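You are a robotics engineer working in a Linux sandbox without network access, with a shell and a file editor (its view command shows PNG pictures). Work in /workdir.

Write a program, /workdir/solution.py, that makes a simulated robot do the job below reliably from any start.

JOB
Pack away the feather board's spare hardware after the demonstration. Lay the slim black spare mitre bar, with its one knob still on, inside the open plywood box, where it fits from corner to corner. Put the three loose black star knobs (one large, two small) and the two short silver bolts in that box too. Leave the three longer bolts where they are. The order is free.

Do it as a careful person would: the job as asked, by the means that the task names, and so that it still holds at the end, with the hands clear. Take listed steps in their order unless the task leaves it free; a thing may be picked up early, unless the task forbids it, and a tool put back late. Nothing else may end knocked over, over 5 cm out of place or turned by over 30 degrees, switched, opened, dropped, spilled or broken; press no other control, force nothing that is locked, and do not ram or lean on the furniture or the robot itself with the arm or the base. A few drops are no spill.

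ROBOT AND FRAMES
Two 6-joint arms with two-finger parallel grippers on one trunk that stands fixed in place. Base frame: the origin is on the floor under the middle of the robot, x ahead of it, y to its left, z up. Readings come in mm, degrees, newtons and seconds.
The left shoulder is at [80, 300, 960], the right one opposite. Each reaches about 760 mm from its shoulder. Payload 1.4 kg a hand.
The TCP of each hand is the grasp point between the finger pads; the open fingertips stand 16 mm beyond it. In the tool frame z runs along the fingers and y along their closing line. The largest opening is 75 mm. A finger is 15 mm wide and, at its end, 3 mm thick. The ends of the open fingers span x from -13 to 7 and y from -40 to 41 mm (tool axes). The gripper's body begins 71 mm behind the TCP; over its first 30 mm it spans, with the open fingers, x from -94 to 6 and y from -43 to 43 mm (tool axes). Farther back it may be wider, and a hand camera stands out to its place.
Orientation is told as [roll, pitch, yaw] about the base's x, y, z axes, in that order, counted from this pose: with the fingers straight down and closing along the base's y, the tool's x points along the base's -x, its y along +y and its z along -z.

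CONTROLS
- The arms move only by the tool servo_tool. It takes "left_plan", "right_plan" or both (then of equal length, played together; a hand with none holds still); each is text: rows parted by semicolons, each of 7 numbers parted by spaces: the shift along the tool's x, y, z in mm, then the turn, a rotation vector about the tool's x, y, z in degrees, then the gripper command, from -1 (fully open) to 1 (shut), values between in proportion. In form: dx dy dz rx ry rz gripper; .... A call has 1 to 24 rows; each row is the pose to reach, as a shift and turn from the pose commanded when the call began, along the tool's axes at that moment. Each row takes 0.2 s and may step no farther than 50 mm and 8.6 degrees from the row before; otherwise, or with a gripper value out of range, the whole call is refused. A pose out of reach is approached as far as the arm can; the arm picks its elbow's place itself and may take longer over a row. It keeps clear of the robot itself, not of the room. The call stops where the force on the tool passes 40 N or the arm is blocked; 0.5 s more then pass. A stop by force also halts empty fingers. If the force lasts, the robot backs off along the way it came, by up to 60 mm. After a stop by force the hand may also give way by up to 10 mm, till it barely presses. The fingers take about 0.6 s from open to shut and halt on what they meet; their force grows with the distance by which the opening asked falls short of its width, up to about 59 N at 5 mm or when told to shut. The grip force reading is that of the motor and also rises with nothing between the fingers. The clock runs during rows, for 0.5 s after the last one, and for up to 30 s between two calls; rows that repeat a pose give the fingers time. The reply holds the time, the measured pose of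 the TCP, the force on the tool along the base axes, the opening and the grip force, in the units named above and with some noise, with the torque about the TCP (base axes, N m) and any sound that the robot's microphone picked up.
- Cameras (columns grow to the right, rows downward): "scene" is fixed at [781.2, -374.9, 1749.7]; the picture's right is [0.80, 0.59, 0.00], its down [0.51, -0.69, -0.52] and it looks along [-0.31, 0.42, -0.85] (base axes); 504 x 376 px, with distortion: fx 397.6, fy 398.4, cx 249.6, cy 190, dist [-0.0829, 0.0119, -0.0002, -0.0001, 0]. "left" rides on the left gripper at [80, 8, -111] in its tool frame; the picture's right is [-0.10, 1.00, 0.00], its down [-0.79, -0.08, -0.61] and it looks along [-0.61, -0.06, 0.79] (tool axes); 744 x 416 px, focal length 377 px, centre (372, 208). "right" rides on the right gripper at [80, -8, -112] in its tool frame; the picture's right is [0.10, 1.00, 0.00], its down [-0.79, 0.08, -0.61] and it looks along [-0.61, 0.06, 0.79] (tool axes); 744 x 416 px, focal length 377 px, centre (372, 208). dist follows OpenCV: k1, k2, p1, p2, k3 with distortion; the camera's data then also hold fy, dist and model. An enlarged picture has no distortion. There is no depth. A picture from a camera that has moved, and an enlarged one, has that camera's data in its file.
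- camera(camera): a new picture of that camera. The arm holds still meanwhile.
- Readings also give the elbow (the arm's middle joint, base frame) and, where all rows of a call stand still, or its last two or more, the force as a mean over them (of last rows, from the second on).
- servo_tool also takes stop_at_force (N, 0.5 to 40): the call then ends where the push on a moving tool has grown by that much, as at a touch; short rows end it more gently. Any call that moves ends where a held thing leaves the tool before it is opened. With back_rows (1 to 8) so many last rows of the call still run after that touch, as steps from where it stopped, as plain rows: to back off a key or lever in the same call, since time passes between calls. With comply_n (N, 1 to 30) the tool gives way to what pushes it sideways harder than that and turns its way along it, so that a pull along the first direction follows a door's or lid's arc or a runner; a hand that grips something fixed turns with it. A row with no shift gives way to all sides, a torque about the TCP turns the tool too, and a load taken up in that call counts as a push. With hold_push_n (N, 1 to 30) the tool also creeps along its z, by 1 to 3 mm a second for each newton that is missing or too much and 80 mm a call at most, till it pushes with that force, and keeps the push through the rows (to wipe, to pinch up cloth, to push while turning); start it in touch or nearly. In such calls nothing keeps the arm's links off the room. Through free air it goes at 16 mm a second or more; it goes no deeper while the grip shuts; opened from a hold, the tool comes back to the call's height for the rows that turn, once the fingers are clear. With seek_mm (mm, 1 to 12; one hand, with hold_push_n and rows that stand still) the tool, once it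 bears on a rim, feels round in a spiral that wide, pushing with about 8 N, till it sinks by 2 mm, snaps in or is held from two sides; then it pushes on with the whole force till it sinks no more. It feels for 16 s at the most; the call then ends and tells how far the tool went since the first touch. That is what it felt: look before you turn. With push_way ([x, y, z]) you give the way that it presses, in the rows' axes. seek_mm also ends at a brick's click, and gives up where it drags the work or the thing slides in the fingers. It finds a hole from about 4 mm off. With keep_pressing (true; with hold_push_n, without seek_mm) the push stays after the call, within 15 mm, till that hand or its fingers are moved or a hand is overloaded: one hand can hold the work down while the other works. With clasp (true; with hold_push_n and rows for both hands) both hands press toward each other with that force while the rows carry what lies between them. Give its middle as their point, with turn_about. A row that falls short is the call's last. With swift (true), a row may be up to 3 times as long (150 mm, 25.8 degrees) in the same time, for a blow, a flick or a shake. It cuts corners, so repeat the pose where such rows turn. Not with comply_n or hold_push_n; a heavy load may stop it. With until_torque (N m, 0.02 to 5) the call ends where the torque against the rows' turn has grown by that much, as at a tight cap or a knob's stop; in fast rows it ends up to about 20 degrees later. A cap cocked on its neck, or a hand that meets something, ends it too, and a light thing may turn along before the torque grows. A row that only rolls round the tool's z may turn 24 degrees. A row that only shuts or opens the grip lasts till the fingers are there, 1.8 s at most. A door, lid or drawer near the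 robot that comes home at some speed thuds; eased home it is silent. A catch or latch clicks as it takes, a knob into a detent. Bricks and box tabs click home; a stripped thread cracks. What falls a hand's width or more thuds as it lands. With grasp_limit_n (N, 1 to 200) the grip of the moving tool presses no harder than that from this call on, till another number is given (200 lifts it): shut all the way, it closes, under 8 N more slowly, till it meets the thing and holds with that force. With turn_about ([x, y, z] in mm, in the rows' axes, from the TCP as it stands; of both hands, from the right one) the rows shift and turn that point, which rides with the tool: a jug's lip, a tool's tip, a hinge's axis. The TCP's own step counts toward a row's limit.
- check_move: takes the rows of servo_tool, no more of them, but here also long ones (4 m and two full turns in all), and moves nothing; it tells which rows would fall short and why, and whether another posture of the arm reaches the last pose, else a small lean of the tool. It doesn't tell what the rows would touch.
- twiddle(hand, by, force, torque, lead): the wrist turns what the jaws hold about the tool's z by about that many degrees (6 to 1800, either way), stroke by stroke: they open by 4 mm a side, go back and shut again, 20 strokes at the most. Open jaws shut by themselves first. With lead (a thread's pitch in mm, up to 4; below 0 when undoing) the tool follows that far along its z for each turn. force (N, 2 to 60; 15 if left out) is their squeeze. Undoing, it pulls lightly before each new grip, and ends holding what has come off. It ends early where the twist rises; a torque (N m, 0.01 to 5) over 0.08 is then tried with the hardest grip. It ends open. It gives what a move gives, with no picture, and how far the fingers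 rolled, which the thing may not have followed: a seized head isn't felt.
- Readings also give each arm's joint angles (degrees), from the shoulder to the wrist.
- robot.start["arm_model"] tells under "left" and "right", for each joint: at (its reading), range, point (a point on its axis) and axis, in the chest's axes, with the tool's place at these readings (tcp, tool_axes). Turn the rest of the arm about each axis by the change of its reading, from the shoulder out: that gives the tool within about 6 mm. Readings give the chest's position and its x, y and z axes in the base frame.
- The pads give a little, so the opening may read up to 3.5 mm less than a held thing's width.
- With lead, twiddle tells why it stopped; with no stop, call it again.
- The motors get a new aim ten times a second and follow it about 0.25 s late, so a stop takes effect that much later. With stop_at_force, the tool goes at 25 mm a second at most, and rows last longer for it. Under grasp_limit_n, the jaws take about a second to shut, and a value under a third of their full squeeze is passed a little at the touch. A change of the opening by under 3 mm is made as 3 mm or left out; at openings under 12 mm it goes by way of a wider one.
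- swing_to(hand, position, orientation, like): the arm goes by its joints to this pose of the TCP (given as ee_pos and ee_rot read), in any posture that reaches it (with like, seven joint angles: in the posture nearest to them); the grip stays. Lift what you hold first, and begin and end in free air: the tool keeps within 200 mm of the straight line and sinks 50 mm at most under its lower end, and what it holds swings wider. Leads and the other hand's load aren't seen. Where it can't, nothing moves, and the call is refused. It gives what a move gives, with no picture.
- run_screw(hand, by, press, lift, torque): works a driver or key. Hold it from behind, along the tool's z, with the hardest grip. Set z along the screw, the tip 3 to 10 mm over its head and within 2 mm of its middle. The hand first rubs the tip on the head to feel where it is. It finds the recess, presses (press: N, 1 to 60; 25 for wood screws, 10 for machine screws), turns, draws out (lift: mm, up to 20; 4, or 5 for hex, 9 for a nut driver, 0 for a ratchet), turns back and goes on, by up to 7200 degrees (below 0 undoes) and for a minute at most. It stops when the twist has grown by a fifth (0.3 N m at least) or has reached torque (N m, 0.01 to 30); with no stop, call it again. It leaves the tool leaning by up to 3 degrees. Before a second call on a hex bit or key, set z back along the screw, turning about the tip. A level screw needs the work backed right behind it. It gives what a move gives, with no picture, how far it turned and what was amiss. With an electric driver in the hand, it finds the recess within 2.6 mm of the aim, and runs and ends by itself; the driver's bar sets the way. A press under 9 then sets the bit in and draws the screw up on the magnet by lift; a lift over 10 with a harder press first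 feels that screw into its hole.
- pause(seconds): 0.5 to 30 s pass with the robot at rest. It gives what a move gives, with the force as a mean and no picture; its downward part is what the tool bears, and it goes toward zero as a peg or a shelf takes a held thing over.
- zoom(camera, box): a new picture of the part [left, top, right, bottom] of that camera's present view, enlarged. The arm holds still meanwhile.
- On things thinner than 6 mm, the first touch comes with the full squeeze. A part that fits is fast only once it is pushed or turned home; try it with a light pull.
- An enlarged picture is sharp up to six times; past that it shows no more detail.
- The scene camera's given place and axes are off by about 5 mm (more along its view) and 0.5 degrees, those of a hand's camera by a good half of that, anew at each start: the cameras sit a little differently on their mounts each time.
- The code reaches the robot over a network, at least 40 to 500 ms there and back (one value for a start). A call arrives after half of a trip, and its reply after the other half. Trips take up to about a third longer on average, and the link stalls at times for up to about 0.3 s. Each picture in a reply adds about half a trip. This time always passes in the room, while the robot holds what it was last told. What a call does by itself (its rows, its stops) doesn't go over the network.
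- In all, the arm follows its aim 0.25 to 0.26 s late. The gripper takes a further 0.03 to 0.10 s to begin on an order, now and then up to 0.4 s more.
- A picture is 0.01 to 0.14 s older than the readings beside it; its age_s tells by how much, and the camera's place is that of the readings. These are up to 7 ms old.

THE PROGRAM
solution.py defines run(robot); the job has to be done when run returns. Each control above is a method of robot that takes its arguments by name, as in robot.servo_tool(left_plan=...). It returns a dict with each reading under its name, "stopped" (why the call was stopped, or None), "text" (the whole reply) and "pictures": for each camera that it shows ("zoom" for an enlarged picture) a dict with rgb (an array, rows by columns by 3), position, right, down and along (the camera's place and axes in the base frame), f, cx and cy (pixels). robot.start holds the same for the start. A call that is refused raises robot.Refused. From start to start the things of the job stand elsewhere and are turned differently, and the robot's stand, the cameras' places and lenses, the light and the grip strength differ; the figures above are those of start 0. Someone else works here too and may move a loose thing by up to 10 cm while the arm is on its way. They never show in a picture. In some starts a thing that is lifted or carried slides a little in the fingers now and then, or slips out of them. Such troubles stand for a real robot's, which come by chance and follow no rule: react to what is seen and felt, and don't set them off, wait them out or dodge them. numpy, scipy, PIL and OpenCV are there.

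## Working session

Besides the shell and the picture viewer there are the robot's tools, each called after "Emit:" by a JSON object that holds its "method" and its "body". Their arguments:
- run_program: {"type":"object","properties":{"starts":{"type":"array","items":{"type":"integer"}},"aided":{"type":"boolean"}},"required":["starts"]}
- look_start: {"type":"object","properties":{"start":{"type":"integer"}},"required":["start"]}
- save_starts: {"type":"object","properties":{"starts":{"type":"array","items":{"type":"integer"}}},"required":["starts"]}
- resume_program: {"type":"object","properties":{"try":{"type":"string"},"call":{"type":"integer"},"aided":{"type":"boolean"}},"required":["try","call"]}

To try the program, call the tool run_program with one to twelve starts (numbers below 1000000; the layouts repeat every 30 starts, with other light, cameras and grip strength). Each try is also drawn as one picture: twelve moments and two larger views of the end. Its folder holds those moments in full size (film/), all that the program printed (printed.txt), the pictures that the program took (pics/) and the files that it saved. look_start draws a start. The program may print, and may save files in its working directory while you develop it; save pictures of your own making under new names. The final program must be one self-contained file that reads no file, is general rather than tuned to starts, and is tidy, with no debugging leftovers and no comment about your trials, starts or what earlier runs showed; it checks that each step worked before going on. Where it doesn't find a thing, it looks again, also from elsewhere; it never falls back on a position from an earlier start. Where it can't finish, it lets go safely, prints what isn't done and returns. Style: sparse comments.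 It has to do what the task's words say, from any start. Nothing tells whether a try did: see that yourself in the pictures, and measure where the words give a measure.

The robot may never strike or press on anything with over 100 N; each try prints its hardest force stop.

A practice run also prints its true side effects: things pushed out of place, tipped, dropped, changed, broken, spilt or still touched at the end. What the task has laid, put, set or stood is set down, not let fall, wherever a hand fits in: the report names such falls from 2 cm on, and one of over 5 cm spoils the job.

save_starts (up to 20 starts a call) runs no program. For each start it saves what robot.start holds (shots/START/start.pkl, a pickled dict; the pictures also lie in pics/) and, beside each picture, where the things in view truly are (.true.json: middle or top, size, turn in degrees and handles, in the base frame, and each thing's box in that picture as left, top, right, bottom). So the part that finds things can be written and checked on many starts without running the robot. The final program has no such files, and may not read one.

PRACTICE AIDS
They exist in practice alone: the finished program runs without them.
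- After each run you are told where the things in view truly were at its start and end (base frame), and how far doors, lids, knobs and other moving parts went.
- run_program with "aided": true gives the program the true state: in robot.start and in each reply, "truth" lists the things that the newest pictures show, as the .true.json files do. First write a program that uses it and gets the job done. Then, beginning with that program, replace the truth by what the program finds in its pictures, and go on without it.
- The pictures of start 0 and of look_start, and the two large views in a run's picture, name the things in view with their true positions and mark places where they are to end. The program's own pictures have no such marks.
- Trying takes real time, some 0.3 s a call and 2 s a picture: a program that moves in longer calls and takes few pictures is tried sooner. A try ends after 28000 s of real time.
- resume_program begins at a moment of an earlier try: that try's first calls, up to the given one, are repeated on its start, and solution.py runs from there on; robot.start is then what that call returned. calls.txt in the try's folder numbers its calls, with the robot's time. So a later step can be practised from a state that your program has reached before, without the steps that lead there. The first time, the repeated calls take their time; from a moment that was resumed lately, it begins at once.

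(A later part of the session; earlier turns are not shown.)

View /workdir/runs/037_start102/film.png

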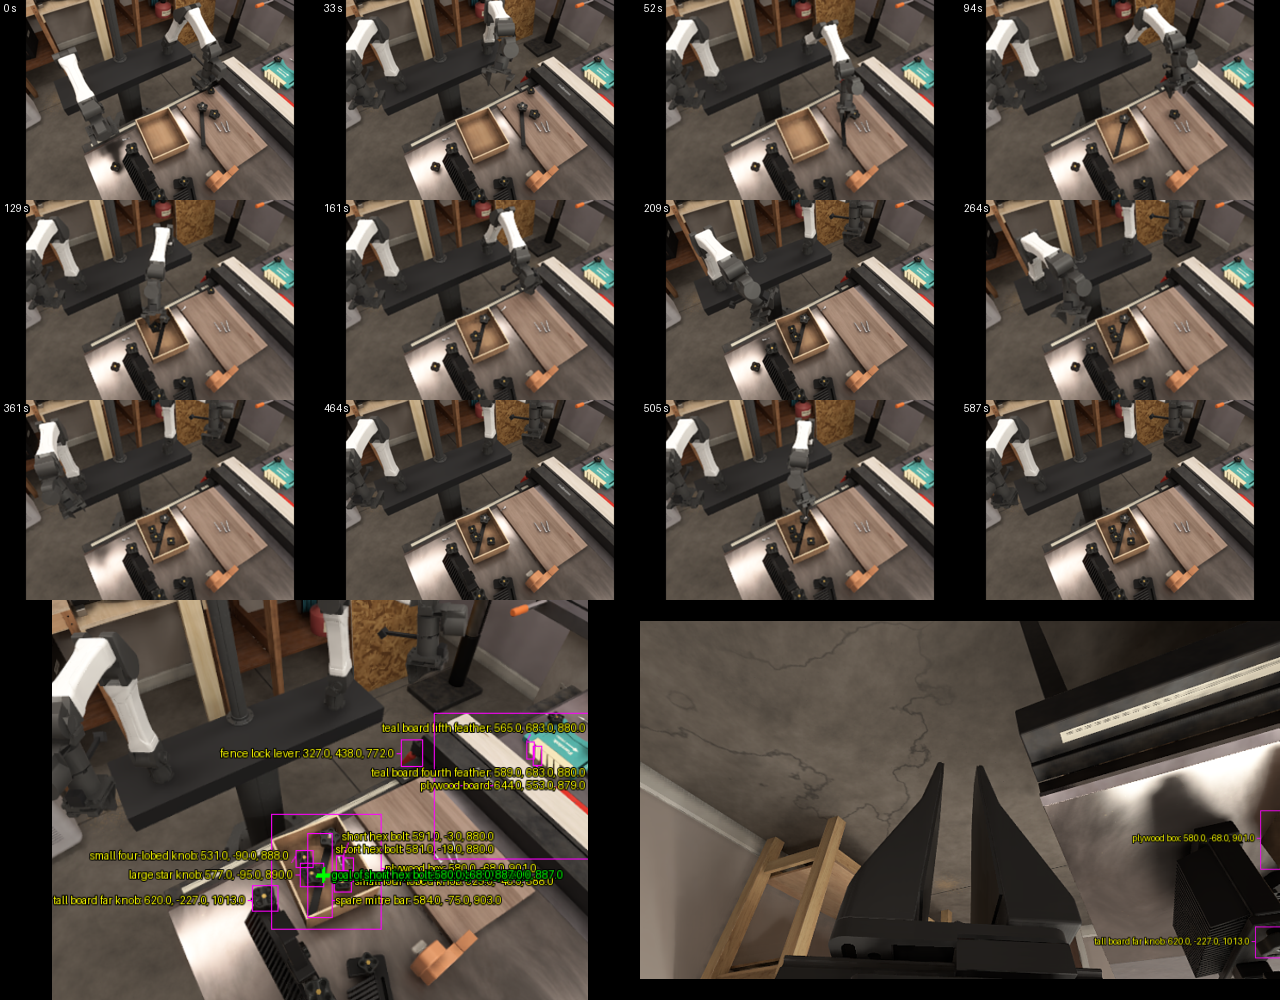

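Emit:
{"method": "run_program", "body": {"starts": [210,211,212,213,214,216,217,218,219,220], "aided": true}}

```text
start 210: the program ran to its end; ended at 457 s after 299 calls; force stops 0; side effects: none; picture: runs/038_start210/film.png
truly, at the start (base frame, mm): spare mitre bar middle [589.0, 127.0, 918.0], turned 144.0 degrees; plywood box top [510.0, -70.0, 875.0], turned 90.0 degrees; large star knob middle [577.0, 210.0, 905.0], turned 110.0 degrees; plywood box middle [510.0, -70.0, 901.0], turned 90.0 degrees; small four-lobed knob middle [458.0, -330.0, 883.0], turned 54.0 degrees; small four-lobed knob middle [589.0, 298.0, 903.0], turned 71.0 degrees; short hex bolt middle [462.0, 103.0, 894.0], turned 179.0 degrees; threaded star knob middle [518.0, 178.0, 918.0], turned 144.0 degrees; fence lock lever middle [277.0, 438.0, 772.0], turned to -0.0 degrees (shut 0.0, open 70.0); tall board far knob middle [570.0, -227.0, 1013.0], turned to 0.0 degrees (shut 0.0, open 270.0); walnut panel middle [627.0, 208.0, 880.0], turned 88.0 degrees; hex bolt middle [635.0, 183.0, 894.0], turned -94.0 degrees; hex bolt middle [658.0, 230.0, 894.0], turned -116.0 degrees; hex bolt middle [652.0, 210.0, 894.0], turned -102.0 degrees; tall board comb middle [696.0, -262.0, 939.0], slid to 0.0 (shut 0.0, open 9.0); tall black feather board middle [697.0, -227.0, 944.0], turned -180.0 degrees
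truly, at the end (base frame, mm): spare mitre bar middle [523.0, -76.0, 903.0], turned 126.0 degrees; plywood box top [512.0, -72.0, 875.0], turned 90.0 degrees; large star knob middle [549.0, -49.0, 890.0], turned 122.0 degrees; plywood box middle [512.0, -72.0, 901.0], turned 90.0 degrees; small four-lobed knob middle [474.0, -78.0, 888.0], turned 44.0 degrees; small four-lobed knob middle [501.0, -123.0, 888.0], turned 7.0 degrees; short hex bolt middle [540.0, 1.0, 880.0], turned -85.0 degrees; short hex bolt middle [550.0, -123.0, 888.0], turned -19.0 degrees; fence lock lever middle [277.0, 438.0, 772.0], turned to -0.0 degrees (shut 0.0, open 70.0); tall board far knob middle [570.0, -227.0, 1013.0], turned to 0.0 degrees (shut 0.0, open 270.0); plywood board middle [594.0, 553.0, 879.0], turned 90.0 degrees; teal board fifth feather middle [515.0, 683.0, 880.0], turned to 0.0 degrees (shut 0.0, open 14.0); teal board fourth feather middle [539.0, 683.0, 880.0], turned to 0.0 degrees (shut 0.0, open 14.0); teal board third feather middle [563.0, 683.0, 880.0], turned to 0.0 degrees (shut 0.0, open 14.0); teal board second feather middle [587.0, 683.0, 880.0], turned to 0.0 degrees (shut 0.0, open 14.0)
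truly, parts that move: fence lock lever turns from 0 (shut) to 70 (open) degrees: -0 at the start, -0 to -0 on the way, -0 at the end; tall board far knob turns from 0 (shut) to 270 (open) degrees: 0 at the start, 0 to 0 on the way, 0 at the end; tall board comb slides from 0 (shut) to 9 (open) mm: 0 at the start, 0 to 0 on the way, 0 at the end; hold-down arm turns from 0 (shut) to 60 (open) degrees: -0 at the start, -0 to -0 on the way, -0 at the end; tall board near knob turns from 0 (shut) to 270 (open) degrees: 0 at the start, 0 to 0 on the way, 0 at the end; teal board fifth feather turns from 0 (shut) to 14 (open) degrees: 0 at the start, 0 to 0 on the way, 0 at the end; teal board fourth feather turns from 0 (shut) to 14 (open) degrees: 0 at the start, 0 to 0 on the way, 0 at the end; teal board third feather turns from 0 (shut) to 14 (open) degrees: 0 at the start, 0 to 0 on the way, 0 at the end
Setback: the fingers missed the small knob
The bar, three knobs and two short bolts are in the box.

start 211: the program ran to its end; ended at 393 s after 259 calls; force stops 0; side effects: none; picture: runs/038_start211/film.png
truly, at the start (base frame, mm): spare mitre bar middle [589.0, 177.0, 918.0], turned 144.0 degrees; plywood box top [506.0, -27.0, 875.0], turned 94.0 degrees; large star knob middle [577.0, 260.0, 905.0], turned 110.0 degrees; plywood box middle [506.0, -27.0, 901.0], turned 94.0 degrees; small four-lobed knob middle [462.0, -278.0, 883.0], turned 138.0 degrees; small four-lobed knob middle [448.0, 324.0, 903.0], turned 105.0 degrees; short hex bolt middle [462.0, 153.0, 894.0], turned 179.0 degrees; short hex bolt middle [452.0, -168.0, 874.0], turned -180.0 degrees; fence lock lever middle [277.0, 488.0, 772.0], turned to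 -0.0 degrees (shut 0.0, open 70.0); threaded star knob middle [518.0, 228.0, 918.0], turned 144.0 degrees; tall board far knob middle [570.0, -177.0, 1013.0], turned to 0.0 degrees (shut 0.0, open 270.0); tall board comb middle [696.0, -212.0, 939.0], slid to 0.0 (shut 0.0, open 9.0); tall board side knob middle [675.0, -154.0, 930.0], turned to 0.0 degrees (shut 0.0, open 270.0); walnut panel middle [627.0, 258.0, 880.0], turned 88.0 degrees; tall black feather board middle [697.0, -177.0, 944.0], turned -180.0 degrees; hold-down arm middle [672.0, -179.0, 1041.0], turned to -0.0 degrees (shut 0.0, open 60.0)
truly, at the end (base frame, mm): spare mitre bar middle [511.0, -30.0, 903.0], turned 129.0 degrees; plywood box top [506.0, -27.0, 875.0], turned 94.0 degrees; large star knob middle [544.0, 3.0, 890.0], turned 122.0 degrees; plywood box middle [506.0, -27.0, 901.0], turned 94.0 degrees; small four-lobed knob middle [460.0, -32.0, 888.0], turned 135.0 degrees; small four-lobed knob middle [491.0, -79.0, 890.0], turned 107.0 degrees; short hex bolt middle [517.0, 42.0, 880.0], turned 149.0 degrees; short hex bolt middle [529.0, -83.0, 885.0], turned -51.0 degrees; fence lock lever middle [277.0, 488.0, 772.0], turned to -0.0 degrees (shut 0.0, open 70.0); tall board far knob middle [570.0, -177.0, 1013.0], turned to 0.0 degrees (shut 0.0, open 270.0); plywood board middle [594.0, 603.0, 879.0], turned 90.0 degrees; walnut panel middle [627.0, 258.0, 880.0], turned 88.0 degrees
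truly, parts that move: fence lock lever turns from 0 (shut) to 70 (open) degrees: -0 at the start, -0 to -0 on the way, -0 at the end; tall board far knob turns from 0 (shut) to 270 (open) degrees: 0 at the start, 0 to 0 on the way, 0 at the end; tall board comb slides from 0 (shut) to 9 (open) mm: 0 at the start, 0 to 0 on the way, 0 at the end; tall board side knob turns from 0 (shut) to 270 (open) degrees: 0 at the start, 0 to 0 on the way, 0 at the end; hold-down arm turns from 0 (shut) to 60 (open) degrees: -0 at the start, -0 to -0 on the way, -0 at the end; tall board near knob turns from 0 (shut) to 270 (open) degrees: 0 at the start, 0 to 0 on the way, 0 at the end; small board magnet knob turns from 0 (shut) to 180 (open) degrees: -0 at the start, -0 to -0 on the way, -0 at the end; rip fence slides from -90 (shut) to 360 (open) mm: 0 at the start, 0 to 0 on the way, 0 at the end
The bar, three knobs and two short bolts are in the box.

start 212: the program ran to its end; ended at 401 s after 283 calls; force stops 0; side effects: none; picture: runs/038_start212/film.png
truly, at the start (base frame, mm): spare mitre bar middle [589.0, 177.0, 918.0], turned 144.0 degrees; plywood box top [550.0, -17.0, 875.0], turned -92.0 degrees; large star knob middle [577.0, 260.0, 905.0], turned 110.0 degrees; plywood box middle [550.0, -17.0, 901.0], turned -92.0 degrees; small four-lobed knob middle [588.0, -307.0, 883.0], turned -29.0 degrees; small four-lobed knob middle [579.0, 342.0, 903.0], turned -19.0 degrees; short hex bolt middle [462.0, 153.0, 894.0], turned 179.0 degrees; short hex bolt middle [452.0, -168.0, 874.0], turned -180.0 degrees; fence lock lever middle [277.0, 488.0, 772.0], turned to -0.0 degrees (shut 0.0, open 70.0); threaded star knob middle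 [518.0, 228.0, 918.0], turned 144.0 degrees; tall board far knob middle [570.0, -177.0, 1013.0], turned to 0.0 degrees (shut 0.0, open 270.0); tall board comb middle [696.0, -212.0, 939.0], slid to 0.0 (shut 0.0, open 9.0); walnut panel middle [627.0, 258.0, 880.0], turned 88.0 degrees; tall black feather board middle [697.0, -177.0, 944.0], turned -180.0 degrees; hold-down arm middle [672.0, -179.0, 1041.0], turned to -0.0 degrees (shut 0.0, open 60.0); hex bolt middle [635.0, 233.0, 894.0], turned -94.0 degrees
truly, at the end (base frame, mm): spare mitre bar middle [562.0, -22.0, 903.0], turned 126.0 degrees; plywood box top [553.0, -19.0, 875.0], turned -91.0 degrees; large star knob middle [533.0, -52.0, 890.0], turned 107.0 degrees; plywood box middle [553.0, -19.0, 901.0], turned -91.0 degrees; small four-lobed knob middle [605.0, -34.0, 888.0], turned 5.0 degrees; small four-lobed knob middle [591.0, 13.0, 888.0], turned -35.0 degrees; short hex bolt middle [523.0, -10.0, 884.0], turned -65.0 degrees; short hex bolt middle [590.0, -87.0, 885.0], turned 103.0 degrees; fence lock lever middle [277.0, 488.0, 772.0], turned to -0.0 degrees (shut 0.0, open 70.0); tall board far knob middle [570.0, -177.0, 1013.0], turned to 0.0 degrees (shut 0.0, open 270.0); plywood board middle [594.0, 603.0, 879.0], turned 90.0 degrees; teal board fifth feather middle [515.0, 733.0, 880.0], turned to 0.0 degrees (shut 0.0, open 14.0); walnut panel middle [627.0, 258.0, 880.0], turned 88.0 degrees; teal board fourth feather middle [539.0, 733.0, 880.0], turned to 0.0 degrees (shut 0.0, open 14.0)
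truly, parts that move: fence lock lever turns from 0 (shut) to 70 (open) degrees: -0 at the start, -0 to -0 on the way, -0 at the end; tall board far knob turns from 0 (shut) to 270 (open) degrees: 0 at the start, 0 to 0 on the way, 0 at the end; tall board comb slides from 0 (shut) to 9 (open) mm: 0 at the start, 0 to 0 on the way, 0 at the end; hold-down arm turns from 0 (shut) to 60 (open) degrees: -0 at the start, -0 to -0 on the way, -0 at the end; tall board near knob turns from 0 (shut) to 270 (open) degrees: 0 at the start, 0 to 0 on the way, 0 at the end; teal board fifth feather turns from 0 (shut) to 14 (open) degrees: 0 at the start, 0 to 0 on the way, 0 at the end; teal board fourth feather turns from 0 (shut) to 14 (open) degrees: 0 at the start, 0 to 0 on the way, 0 at the end; tall board side knob turns from 0 (shut) to 270 (open) degrees: 0 at the start, 0 to 0 on the way, 0 at the end
The bar, three knobs and two short bolts are in the box.

start 213: the program ran to its end; ended at 401 s after 275 calls; force stops 0; side effects: none; picture: runs/038_start213/film.png
truly, at the start (base frame, mm): spare mitre bar middle [589.0, 177.0, 918.0], turned 144.0 degrees; plywood box top [510.0, -20.0, 875.0], turned 90.0 degrees; large star knob middle [577.0, 260.0, 905.0], turned 110.0 degrees; plywood box middle [510.0, -20.0, 901.0], turned 90.0 degrees; small four-lobed knob middle [480.0, -346.0, 883.0], turned -64.0 degrees; small four-lobed knob middle [557.0, 359.0, 903.0], turned 119.0 degrees; short hex bolt middle [462.0, 153.0, 894.0], turned 179.0 degrees; short hex bolt middle [452.0, -168.0, 874.0], turned -180.0 degrees; threaded star knob middle [518.0, 228.0, 918.0], turned 144.0 degrees; walnut panel middle [627.0, 258.0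, 880.0], turned 88.0 degrees; tall board far knob middle [570.0, -177.0, 1013.0], turned to 0.0 degrees (shut 0.0, open 270.0); hex bolt middle [635.0, 233.0, 894.0], turned -94.0 degrees; hex bolt middle [652.0, 260.0, 894.0], turned -102.0 degrees; hex bolt middle [658.0, 280.0, 894.0], turned -116.0 degrees; tall board comb middle [696.0, -212.0, 939.0], slid to 0.0 (shut 0.0, open 9.0); tall board side knob middle [675.0, -154.0, 930.0], turned to 0.0 degrees (shut 0.0, open 270.0)
truly, at the end (base frame, mm): spare mitre bar middle [522.0, -20.0, 903.0], turned 126.0 degrees; plywood box top [512.0, -21.0, 875.0], turned 90.0 degrees; large star knob middle [557.0, 11.0, 890.0], turned 124.0 degrees; plywood box middle [512.0, -21.0, 901.0], turned 90.0 degrees; small four-lobed knob middle [464.0, -32.0, 888.0], turned -45.0 degrees; small four-lobed knob middle [501.0, -62.0, 890.0], turned 34.0 degrees; short hex bolt middle [506.0, -38.0, 880.0], turned -121.0 degrees; short hex bolt middle [536.0, -87.0, 880.0], turned 87.0 degrees; tall board far knob middle [570.0, -177.0, 1013.0], turned to 0.0 degrees (shut 0.0, open 270.0); plywood board middle [594.0, 603.0, 879.0], turned 90.0 degrees; walnut panel middle [627.0, 258.0, 880.0], turned 88.0 degrees
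truly, parts that move: tall board far knob turns from 0 (shut) to 270 (open) degrees: 0 at the start, 0 to 0 on the way, 0 at the end; tall board comb slides from 0 (shut) to 9 (open) mm: 0 at the start, 0 to 0 on the way, 0 at the end; tall board side knob turns from 0 (shut) to 270 (open) degrees: 0 at the start, 0 to 0 on the way, 0 at the end; hold-down arm turns from 0 (shut) to 60 (open) degrees: -0 at the start, -0 to -0 on the way, -0 at the end; tall board near knob turns from 0 (shut) to 270 (open) degrees: 0 at the start, 0 to 0 on the way, 0 at the end; small board magnet knob turns from 0 (shut) to 180 (open) degrees: -0 at the start, -0 to -0 on the way, -0 at the end; rip fence slides from -90 (shut) to 360 (open) mm: 0 at the start, 0 to 0 on the way, 0 at the end; small magnetic board comb slides from 0 (shut) to 8 (open) mm: -0 at the start, -0 to -0 on the way, -0 at the end
Setback: the bar does not go down into the box
The bar, three knobs and two short bolts are in the box.

start 214: the program ran to its end; ended at 462 s after 294 calls; force stops 0; side effects: none; picture: runs/038_start214/film.png
truly, at the start (base frame, mm): spare mitre bar middle [589.0, 127.0, 918.0], turned 144.0 degrees; plywood box top [591.0, -73.0, 875.0], turned 176.0 degrees; large star knob middle [577.0, 210.0, 905.0], turned 110.0 degrees; plywood box middle [591.0, -73.0, 901.0], turned 176.0 degrees; small four-lobed knob middle [514.0, -377.0, 883.0], turned 109.0 degrees; small four-lobed knob middle [575.0, 297.0, 903.0], turned 89.0 degrees; short hex bolt middle [462.0, 103.0, 894.0], turned 179.0 degrees; short hex bolt middle [452.0, -218.0, 874.0], turned -180.0 degrees; threaded star knob middle [518.0, 178.0, 918.0], turned 144.0 degrees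; fence lock lever middle [277.0, 438.0, 772.0], turned to -0.0 degrees (shut 0.0, open 70.0); tall board far knob middle [570.0, -227.0, 1013.0], turned to 0.0 degrees (shut 0.0, open 270.0); walnut panel middle [627.0, 208.0, 880.0], turned 88.0 degrees; hex bolt middle [635.0, 183.0, 894.0], turned -94.0 degrees; hex bolt middle [658.0, 230.0, 894.0], turned -116.0 degrees; hex bolt middle [652.0, 210.0, 894.0], turned -102.0 degrees; tall board comb middle [696.0, -262.0, 939.0], slid to 0.0 (shut 0.0, open 9.0)
truly, at the end (base frame, mm): spare mitre bar middle [595.0, -76.0, 903.0], turned 139.0 degrees; plywood box top [591.0, -73.0, 875.0], turned 176.0 degrees; large star knob middle [597.0, -106.0, 890.0], turned 98.0 degrees; plywood box middle [591.0, -73.0, 901.0], turned 176.0 degrees; small four-lobed knob middle [605.0, -35.0, 888.0], turned 141.0 degrees; small four-lobed knob middle [552.0, -98.0, 888.0], turned 26.0 degrees; short hex bolt middle [542.0, -136.0, 880.0], turned -123.0 degrees; short hex bolt middle [655.0, -86.0, 880.0], turned 68.0 degrees; fence lock lever middle [277.0, 438.0, 772.0], turned to -0.0 degrees (shut 0.0, open 70.0); tall board far knob middle [570.0, -227.0, 1013.0], turned to 0.0 degrees (shut 0.0, open 270.0); plywood board middle [594.0, 553.0, 879.0], turned 90.0 degrees; teal board fifth feather middle [515.0, 683.0, 880.0], turned to 0.0 degrees (shut 0.0, open 14.0); teal board fourth feather middle [539.0, 683.0, 880.0], turned to 0.0 degrees (shut 0.0, open 14.0); teal board third feather middle [563.0, 683.0, 880.0], turned to 0.0 degrees (shut 0.0, open 14.0); teal board second feather middle [587.0, 683.0, 880.0], turned to 0.0 degrees (shut 0.0, open 14.0)
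truly, parts that move: fence lock lever turns from 0 (shut) to 70 (open) degrees: -0 at the start, -0 to -0 on the way, -0 at the end; tall board far knob turns from 0 (shut) to 270 (open) degrees: 0 at the start, 0 to 0 on the way, 0 at the end; tall board comb slides from 0 (shut) to 9 (open) mm: 0 at the start, 0 to 0 on the way, 0 at the end; hold-down arm turns from 0 (shut) to 60 (open) degrees: -0 at the start, -0 to -0 on the way, -0 at the end; teal board fifth feather turns from 0 (shut) to 14 (open) degrees: 0 at the start, 0 to 0 on the way, 0 at the end; tall board near knob turns from 0 (shut) to 270 (open) degrees: 0 at the start, 0 to 0 on the way, 0 at the end; teal board fourth feather turns from 0 (shut) to 14 (open) degrees: 0 at the start, 0 to 0 on the way, 0 at the end; teal board third feather turns from 0 (shut) to 14 (open) degrees: 0 at the start, 0 to 0 on the way, 0 at the end
The bar, three knobs and two short bolts are in the box.

start 216: the program ran to its end; ended at 488 s after 317 calls; force stops 0; side effects: none; picture: runs/038_start216/film.png
truly, at the start (base frame, mm): spare mitre bar middle [589.0, 177.0, 918.0], turned 144.0 degrees; plywood box top [528.0, -8.0, 875.0], turned 176.0 degrees; large star knob middle [577.0, 260.0, 905.0], turned 110.0 degrees; plywood box middle [528.0, -8.0, 901.0], turned 176.0 degrees; small four-lobed knob middle [486.0, -314.0, 883.0], turned 13.0 degrees; small four-lobed knob middle [510.0, 330.0, 903.0], turned 3.0 degrees; short hex bolt middle [462.0, 153.0, 894.0], turned 179.0 degrees; short hex bolt middle [452.0, -168.0, 874.0], turned -180.0 degrees; fence lock lever middle [277.0, 488.0, 772.0], turned to -0.0 degrees (shut 0.0, open 70.0); threaded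 star knob middle [518.0, 228.0, 918.0], turned 144.0 degrees; tall board far knob middle [570.0, -177.0, 1013.0], turned to 0.0 degrees (shut 0.0, open 270.0); tall board comb middle [696.0, -212.0, 939.0], slid to 0.0 (shut 0.0, open 9.0); walnut panel middle [627.0, 258.0, 880.0], turned 88.0 degrees; tall black feather board middle [697.0, -177.0, 944.0], turned -180.0 degrees; hold-down arm middle [672.0, -179.0, 1041.0], turned to -0.0 degrees (shut 0.0, open 60.0); hex bolt middle [635.0, 233.0, 894.0], turned -94.0 degrees
truly, at the end (base frame, mm): spare mitre bar middle [531.0, -15.0, 903.0], turned 139.0 degrees; plywood box top [528.0, -8.0, 875.0], turned 176.0 degrees; large star knob middle [510.0, -44.0, 890.0], turned 43.0 degrees; plywood box middle [528.0, -8.0, 901.0], turned 176.0 degrees; small four-lobed knob middle [546.0, 22.0, 888.0], turned 90.0 degrees; small four-lobed knob middle [594.0, -9.0, 888.0], turned -62.0 degrees; short hex bolt middle [464.0, -25.0, 880.0], turned -128.0 degrees; short hex bolt middle [467.0, 1.0, 880.0], turned 131.0 degrees; fence lock lever middle [277.0, 488.0, 772.0], turned to -0.0 degrees (shut 0.0, open 70.0); tall board far knob middle [570.0, -177.0, 1013.0], turned to 0.0 degrees (shut 0.0, open 270.0); plywood board middle [594.0, 603.0, 879.0], turned 90.0 degrees; teal board fifth feather middle [515.0, 733.0, 880.0], turned to 0.0 degrees (shut 0.0, open 14.0); walnut panel middle [627.0, 258.0, 880.0], turned 88.0 degrees; teal board fourth feather middle [539.0, 733.0, 880.0], turned to 0.0 degrees (shut 0.0, open 14.0)
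truly, parts that move: fence lock lever turns from 0 (shut) to 70 (open) degrees: -0 at the start, -0 to -0 on the way, -0 at the end; tall board far knob turns from 0 (shut) to 270 (open) degrees: 0 at the start, 0 to 0 on the way, 0 at the end; tall board comb slides from 0 (shut) to 9 (open) mm: 0 at the start, 0 to 0 on the way, 0 at the end; hold-down arm turns from 0 (shut) to 60 (open) degrees: -0 at the start, -0 to -0 on the way, -0 at the end; tall board near knob turns from 0 (shut) to 270 (open) degrees: 0 at the start, 0 to 0 on the way, 0 at the end; teal board fifth feather turns from 0 (shut) to 14 (open) degrees: 0 at the start, 0 to 0 on the way, 0 at the end; teal board fourth feather turns from 0 (shut) to 14 (open) degrees: 0 at the start, 0 to 0 on the way, 0 at the end; tall board side knob turns from 0 (shut) to 270 (open) degrees: 0 at the start, 0 to 0 on the way, 0 at the end
The bar, three knobs and two short bolts are in the box.

start 217: the program ran to its end; ended at 510 s after 281 calls; force stops 0; side effects: none; picture: runs/038_start217/film.png
truly, at the start (base frame, mm): spare mitre bar middle [639.0, 227.0, 918.0], turned 144.0 degrees; plywood box top [551.0, 34.0, 875.0], turned -171.0 degrees; large star knob middle [627.0, 310.0, 905.0], turned 110.0 degrees; plywood box middle [551.0, 34.0, 901.0], turned -171.0 degrees; small four-lobed knob middle [551.0, -180.0, 883.0], turned -28.0 degrees; small four-lobed knob middle [511.0, 394.0, 903.0], turned -140.0 degrees; short hex bolt middle [512.0, 203.0, 894.0], turned 179.0 degrees; short hex bolt middle [502.0, -118.0, 874.0], turned -180.0 degrees; threaded star knob middle [568.0, 278.0, 918.0], turned 144.0 degrees; walnut panel middle [677.0,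 308.0, 880.0], turned 88.0 degrees; hex bolt middle [685.0, 283.0, 894.0], turned -94.0 degrees; tall board far knob middle [620.0, -127.0, 1013.0], turned to 0.0 degrees (shut 0.0, open 270.0); hex bolt middle [702.0, 310.0, 894.0], turned -102.0 degrees; hex bolt middle [708.0, 330.0, 894.0], turned -116.0 degrees; tall board comb middle [746.0, -162.0, 939.0], slid to 0.0 (shut 0.0, open 9.0); tall black feather board middle [747.0, -127.0, 944.0], turned -180.0 degrees
truly, at the end (base frame, mm): spare mitre bar middle [552.0, 30.0, 903.0], turned 152.0 degrees; plywood box top [551.0, 34.0, 875.0], turned -171.0 degrees; large star knob middle [542.0, -11.0, 890.0], turned 47.0 degrees; plywood box middle [551.0, 34.0, 901.0], turned -171.0 degrees; small four-lobed knob middle [567.0, 79.0, 888.0], turned -23.0 degrees; small four-lobed knob middle [607.0, 46.0, 888.0], turned -180.0 degrees; short hex bolt middle [499.0, 20.0, 879.0], turned -129.0 degrees; short hex bolt middle [516.0, 46.0, 887.0], turned 114.0 degrees; fence lock lever middle [327.0, 538.0, 772.0], turned to -0.0 degrees (shut 0.0, open 70.0); threaded star knob middle [475.0, 72.0, 903.0], turned 152.0 degrees
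truly, parts that move: tall board far knob turns from 0 (shut) to 270 (open) degrees: 0 at the start, 0 to 0 on the way, 0 at the end; tall board comb slides from 0 (shut) to 9 (open) mm: 0 at the start, 0 to 0 on the way, 0 at the end; hold-down arm turns from 0 (shut) to 60 (open) degrees: -0 at the start, -0 to -0 on the way, -0 at the end; fence lock lever turns from 0 (shut) to 70 (open) degrees: -0 at the start, -0 to -0 on the way, -0 at the end; tall board side knob turns from 0 (shut) to 270 (open) degrees: 0 at the start, 0 to 0 on the way, 0 at the end; small board magnet knob turns from 0 (shut) to 180 (open) degrees: -0 at the start, -0 to -0 on the way, -0 at the end; small magnetic board comb slides from 0 (shut) to 8 (open) mm: -0 at the start, -0 to -0 on the way, -0 at the end; rip fence slides from -90 (shut) to 360 (open) mm: 0 at the start, 0 to 0 on the way, 0 at the end
The bar, three knobs and two short bolts are in the box.

start 218: the program ran to its end; ended at 647 s after 363 calls; force stops 0; side effects: none; picture: runs/038_start218/film.png
truly, at the start (base frame, mm): spare mitre bar middle [639.0, 127.0, 918.0], turned 144.0 degrees; plywood box top [608.0, -63.0, 875.0], turned -88.0 degrees; large star knob middle [627.0, 210.0, 905.0], turned 110.0 degrees; plywood box middle [608.0, -63.0, 901.0], turned -88.0 degrees; small four-lobed knob middle [628.0, -335.0, 883.0], turned 156.0 degrees; small four-lobed knob middle [570.0, 309.0, 903.0], turned 30.0 degrees; short hex bolt middle [512.0, 103.0, 894.0], turned 179.0 degrees; short hex bolt middle [502.0, -218.0, 874.0], turned -180.0 degrees; fence lock lever middle [327.0, 438.0, 772.0], turned to -0.0 degrees (shut 0.0, open 70.0); threaded star knob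 middle [568.0, 178.0, 918.0], turned 144.0 degrees; tall board far knob middle [620.0, -227.0, 1013.0], turned to 0.0 degrees (shut 0.0, open 270.0); walnut panel middle [677.0, 208.0, 880.0], turned 88.0 degrees; hex bolt middle [685.0, 183.0, 894.0], turned -94.0 degrees; hex bolt middle [702.0, 210.0, 894.0], turned -102.0 degrees; hex bolt middle [708.0, 230.0, 894.0], turned -116.0 degrees; tall board side knob middle [725.0, -204.0, 930.0], turned to 0.0 degrees (shut 0.0, open 270.0)
truly, at the end (base frame, mm): spare mitre bar middle [611.0, -58.0, 903.0], turned 132.0 degrees; plywood box top [608.0, -61.0, 875.0], turned -88.0 degrees; large star knob middle [644.0, -53.0, 890.0], turned 120.0 degrees; plywood box middle [608.0, -61.0, 901.0], turned -88.0 degrees; small four-lobed knob middle [607.0, -101.0, 890.0], turned 159.0 degrees; small four-lobed knob middle [577.0, -65.0, 888.0], turned -45.0 degrees; short hex bolt middle [622.0, -10.0, 879.0], turned -108.0 degrees; fence lock lever middle [327.0, 438.0, 772.0], turned to -0.0 degrees (shut 0.0, open 70.0); tall board far knob middle [620.0, -227.0, 1013.0], turned to 0.0 degrees (shut 0.0, open 270.0); plywood board middle [644.0, 553.0, 879.0], turned 90.0 degrees
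truly, parts that move: fence lock lever turns from 0 (shut) to 70 (open) degrees: -0 at the start, -0 to -0 on the way, -0 at the end; tall board far knob turns from 0 (shut) to 270 (open) degrees: 0 at the start, 0 to 0 on the way, 0 at the end; tall board side knob turns from 0 (shut) to 270 (open) degrees: 0 at the start, 0 to 0 on the way, 0 at the end; tall board comb slides from 0 (shut) to 9 (open) mm: 0 at the start, 0 to 0 on the way, 0 at the end; hold-down arm turns from 0 (shut) to 60 (open) degrees: -0 at the start, -0 to -0 on the way, -0 at the end; tall board near knob turns from 0 (shut) to 270 (open) degrees: 0 at the start, 0 to 0 on the way, 0 at the end; small board magnet knob turns from 0 (shut) to 180 (open) degrees: -0 at the start, -0 to -0 on the way, -0 at the end; flat board far knob turns from 0 (shut) to 270 (open) degrees: 0 at the start, 0 to 0 on the way, 0 at the end
Setback: the small knob has moved
The bar, three knobs and two short bolts are in the box.

start 219: the program ran to its end; ended at 581 s after 316 calls; force stops 0; side effects: none; picture: runs/038_start219/film.png
truly, at the start (base frame, mm): spare mitre bar middle [639.0, 177.0, 918.0], turned 144.0 degrees; plywood box top [623.0, -21.0, 875.0], turned -176.0 degrees; large star knob middle [627.0, 260.0, 905.0], turned 110.0 degrees; plywood box middle [623.0, -21.0, 901.0], turned -176.0 degrees; small four-lobed knob middle [522.0, -299.0, 883.0], turned -46.0 degrees; small four-lobed knob middle [547.0, 320.0, 903.0], turned 152.0 degrees; short hex bolt middle [512.0, 153.0, 894.0], turned 179.0 degrees; short hex bolt middle [502.0, -168.0, 874.0], turned -180.0 degrees; threaded star knob middle [568.0, 228.0, 918.0], turned 144.0 degrees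; walnut panel middle [677.0, 258.0, 880.0], turned 88.0 degrees; tall board far knob middle [620.0, -177.0, 1013.0], turned to 0.0 degrees (shut 0.0, open 270.0); hex bolt middle [685.0, 233.0, 894.0], turned -94.0 degrees; hex bolt middle [702.0, 260.0, 894.0], turned -102.0 degrees; hex bolt middle [708.0, 280.0, 894.0], turned -116.0 degrees; tall board side knob middle [725.0, -154.0, 930.0], turned to 0.0 degrees (shut 0.0, open 270.0); tall board comb middle [746.0, -212.0, 939.0], slid to 0.0 (shut 0.0, open 9.0)
truly, at the end (base frame, mm): spare mitre bar middle [629.0, -26.0, 903.0], turned 147.0 degrees; plywood box top [623.0, -21.0, 875.0], turned -176.0 degrees; large star knob middle [622.0, -48.0, 890.0], turned 108.0 degrees; plywood box middle [623.0, -21.0, 901.0], turned -176.0 degrees; small four-lobed knob middle [574.0, -56.0, 888.0], turned -45.0 degrees; small four-lobed knob middle [686.0, -1.0, 888.0], turned 100.0 degrees; short hex bolt middle [650.0, 11.0, 880.0], turned -151.0 degrees; short hex bolt middle [629.0, 45.0, 880.0], turned 97.0 degrees; fence lock lever middle [327.0, 488.0, 772.0], turned to -0.0 degrees (shut 0.0, open 70.0); tall board far knob middle [620.0, -177.0, 1013.0], turned to 0.0 degrees (shut 0.0, open 270.0)
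truly, parts that move: tall board far knob turns from 0 (shut) to 270 (open) degrees: 0 at the start, 0 to 0 on the way, 0 at the end; tall board side knob turns from 0 (shut) to 270 (open) degrees: 0 at the start, 0 to 0 on the way, 0 at the end; tall board comb slides from 0 (shut) to 9 (open) mm: 0 at the start, 0 to 0 on the way, 0 at the end; hold-down arm turns from 0 (shut) to 60 (open) degrees: -0 at the start, -0 to -0 on the way, -0 at the end; tall board near knob turns from 0 (shut) to 270 (open) degrees: 0 at the start, 0 to 0 on the way, 0 at the end; fence lock lever turns from 0 (shut) to 70 (open) degrees: -0 at the start, -0 to -0 on the way, -0 at the end; small board magnet knob turns from 0 (shut) to 180 (open) degrees: -0 at the start, -0 to -0 on the way, -0 at the end; rip fence slides from -90 (shut) to 360 (open) mm: 0 at the start, 0 to 0 on the way, 0 at the end
The bar, three knobs and two short bolts are in the box.

start 220: the program ran to its end; ended at 541 s after 314 calls; force stops 0; side effects: none; picture: runs/038_start220/film.png
truly, at the start (base frame, mm): spare mitre bar middle [639.0, 127.0, 918.0], turned 144.0 degrees; plywood box top [597.0, -60.0, 875.0], turned 172.0 degrees; large star knob middle [627.0, 210.0, 905.0], turned 110.0 degrees; plywood box middle [597.0, -60.0, 901.0], turned 172.0 degrees; small four-lobed knob middle [548.0, -375.0, 883.0], turned 152.0 degrees; small four-lobed knob middle [619.0, 304.0, 903.0], turned 53.0 degrees; short hex bolt middle [512.0, 103.0, 894.0], turned 179.0 degrees; short hex bolt middle [502.0, -218.0, 874.0], turned -180.0 degrees; fence lock lever middle [327.0, 438.0, 772.0], turned to -0.0 degrees (shut 0.0, open 70.0); threaded star knob middle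 [568.0, 178.0, 918.0], turned 144.0 degrees; tall board far knob middle [620.0, -227.0, 1013.0], turned to 0.0 degrees (shut 0.0, open 270.0); walnut panel middle [677.0, 208.0, 880.0], turned 88.0 degrees; hex bolt middle [685.0, 183.0, 894.0], turned -94.0 degrees; hex bolt middle [702.0, 210.0, 894.0], turned -102.0 degrees; hex bolt middle [708.0, 230.0, 894.0], turned -116.0 degrees; tall board side knob middle [725.0, -204.0, 930.0], turned to 0.0 degrees (shut 0.0, open 270.0)
truly, at the end (base frame, mm): spare mitre bar middle [598.0, -62.0, 903.0], turned 136.0 degrees; plywood box top [597.0, -60.0, 875.0], turned 172.0 degrees; large star knob middle [594.0, -86.0, 890.0], turned 97.0 degrees; plywood box middle [597.0, -60.0, 901.0], turned 172.0 degrees; small four-lobed knob middle [646.0, -46.0, 888.0], turned -173.0 degrees; small four-lobed knob middle [542.0, -102.0, 888.0], turned 21.0 degrees; short hex bolt middle [596.0, -24.0, 880.0], turned -117.0 degrees; short hex bolt middle [541.0, -41.0, 880.0], turned -97.0 degrees; fence lock lever middle [327.0, 438.0, 772.0], turned to -0.0 degrees (shut 0.0, open 70.0); tall board far knob middle [620.0, -227.0, 1013.0], turned to 0.0 degrees (shut 0.0, open 270.0); plywood board middle [644.0, 553.0, 879.0], turned 90.0 degrees
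truly, parts that move: fence lock lever turns from 0 (shut) to 70 (open) degrees: -0 at the start, -0 to -0 on the way, -0 at the end; tall board far knob turns from 0 (shut) to 270 (open) degrees: 0 at the start, 0 to 0 on the way, 0 at the end; tall board side knob turns from 0 (shut) to 270 (open) degrees: 0 at the start, 0 to 0 on the way, 0 at the end; tall board comb slides from 0 (shut) to 9 (open) mm: 0 at the start, 0 to 0 on the way, 0 at the end; hold-down arm turns from 0 (shut) to 60 (open) degrees: -0 at the start, -0 to -0 on the way, -0 at the end; tall board near knob turns from 0 (shut) to 270 (open) degrees: 0 at the start, 0 to 0 on the way, 0 at the end; small board magnet knob turns from 0 (shut) to 180 (open) degrees: -0 at the start, -0 to -0 on the way, -0 at the end; flat board far knob turns from 0 (shut) to 270 (open) degrees: 0 at the start, 0 to 0 on the way, 0 at the end
Setback: the small knob has moved
The bar, three knobs and two short bolts are in the box.
```

```bash
cd /workdir && ls runs | tail -20 && cat tmp/s.sh && cat tmp/r.sh
```

```text
030_start37
031_start31
032_start31
032_start34
033_start34
034_start42
034_start46
035_start43
036_start43
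037_start102
038_start210
038_start211
038_start212
038_start213
038_start214
038_start216
038_start217
038_start218
038_start219
038_start220
#!/bin/bash
# s.sh RUN : troubles only
for f in /workdir/runs/$1*/notes.txt; do echo -n "$(basename $(dirname $f)): "; grep -E 'TROUBLE|FELL|BOX|END|Error|^   short' $f | sed -E 's/TROUBLE/!!/; s/the //g; s/\.//g' | tr -s ' ' | cut -c1-110 | awk '{k=$0; sub(/^\[[0-9]+\]/,"",k); if(k!=p) printf "%s; ", $0; else printf "+ "; p=k}'; echo; done
#!/bin/bash
# r.sh RUN : from a drop to the next confirm
for f in /workdir/runs/$1*/notes.txt; do echo "== $(basename $(dirname $f))"; awk '/\] DROP/{p=1} p{print} /\] (confirm|END)/{p=0}' $f | grep -vE '\]    (step|notice)|\] (cal|rim|DROP|refit|held [0-9]|found|touched|down) |emulated' | sed -E 's/true yaw//; s/\. / /g; s/\.\]/]/g' | tr -s ' ' | cut -c1-${2:-125}; done
```

```bash
cd /workdir && wc -l src/* && cat build.py && bash tmp/s.sh 038 | head -100
```

```text
  308 src/a_geometry.py
  219 src/b_view.py
  236 src/bb_find.py
  131 src/bc_fallen.py
  207 src/c_arm.py
  227 src/d_plan.py
  640 src/e_job.py
 1968 total
import glob, sys, re
src = ''.join(open(f).read() for f in sorted(glob.glob('/workdir/src/*.py')))
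open('/workdir/tmp/lib.py', 'w').write(src + '\ndef note(*a): pass\ncheck = check_pose = angles_of = note\n')
if sys.argv[1:] == ['final']:
    final = ''.join(l for l in src.splitlines(True) if not re.match(r'\s*note\(', l))
    compile(final, 'solution.py', 'exec'); assert 'note(' not in final
    open('/workdir/solution.py', 'w').write(final)
elif len(sys.argv) > 1:
    open('/workdir/solution.py', 'w').write(src + ''.join(open(f'/workdir/dev/{n}.py').read() for n in sys.argv[1:]))
038_start210: [137] !! fingers missed small knob; [299] END ; 
038_start211: [259] END ; 
038_start212: [283] END ; 
038_start213: [49] !! bar does not go down into box; [275] END ; 
038_start214: [294] END ; 
038_start216: [317] END ; 
038_start217: [281] END ; 
038_start218: [159] !! small knob has moved; [363] END ; 
038_start219: [316] END ; 
038_start220: [153] !! small knob has moved; [314] END ; 
```

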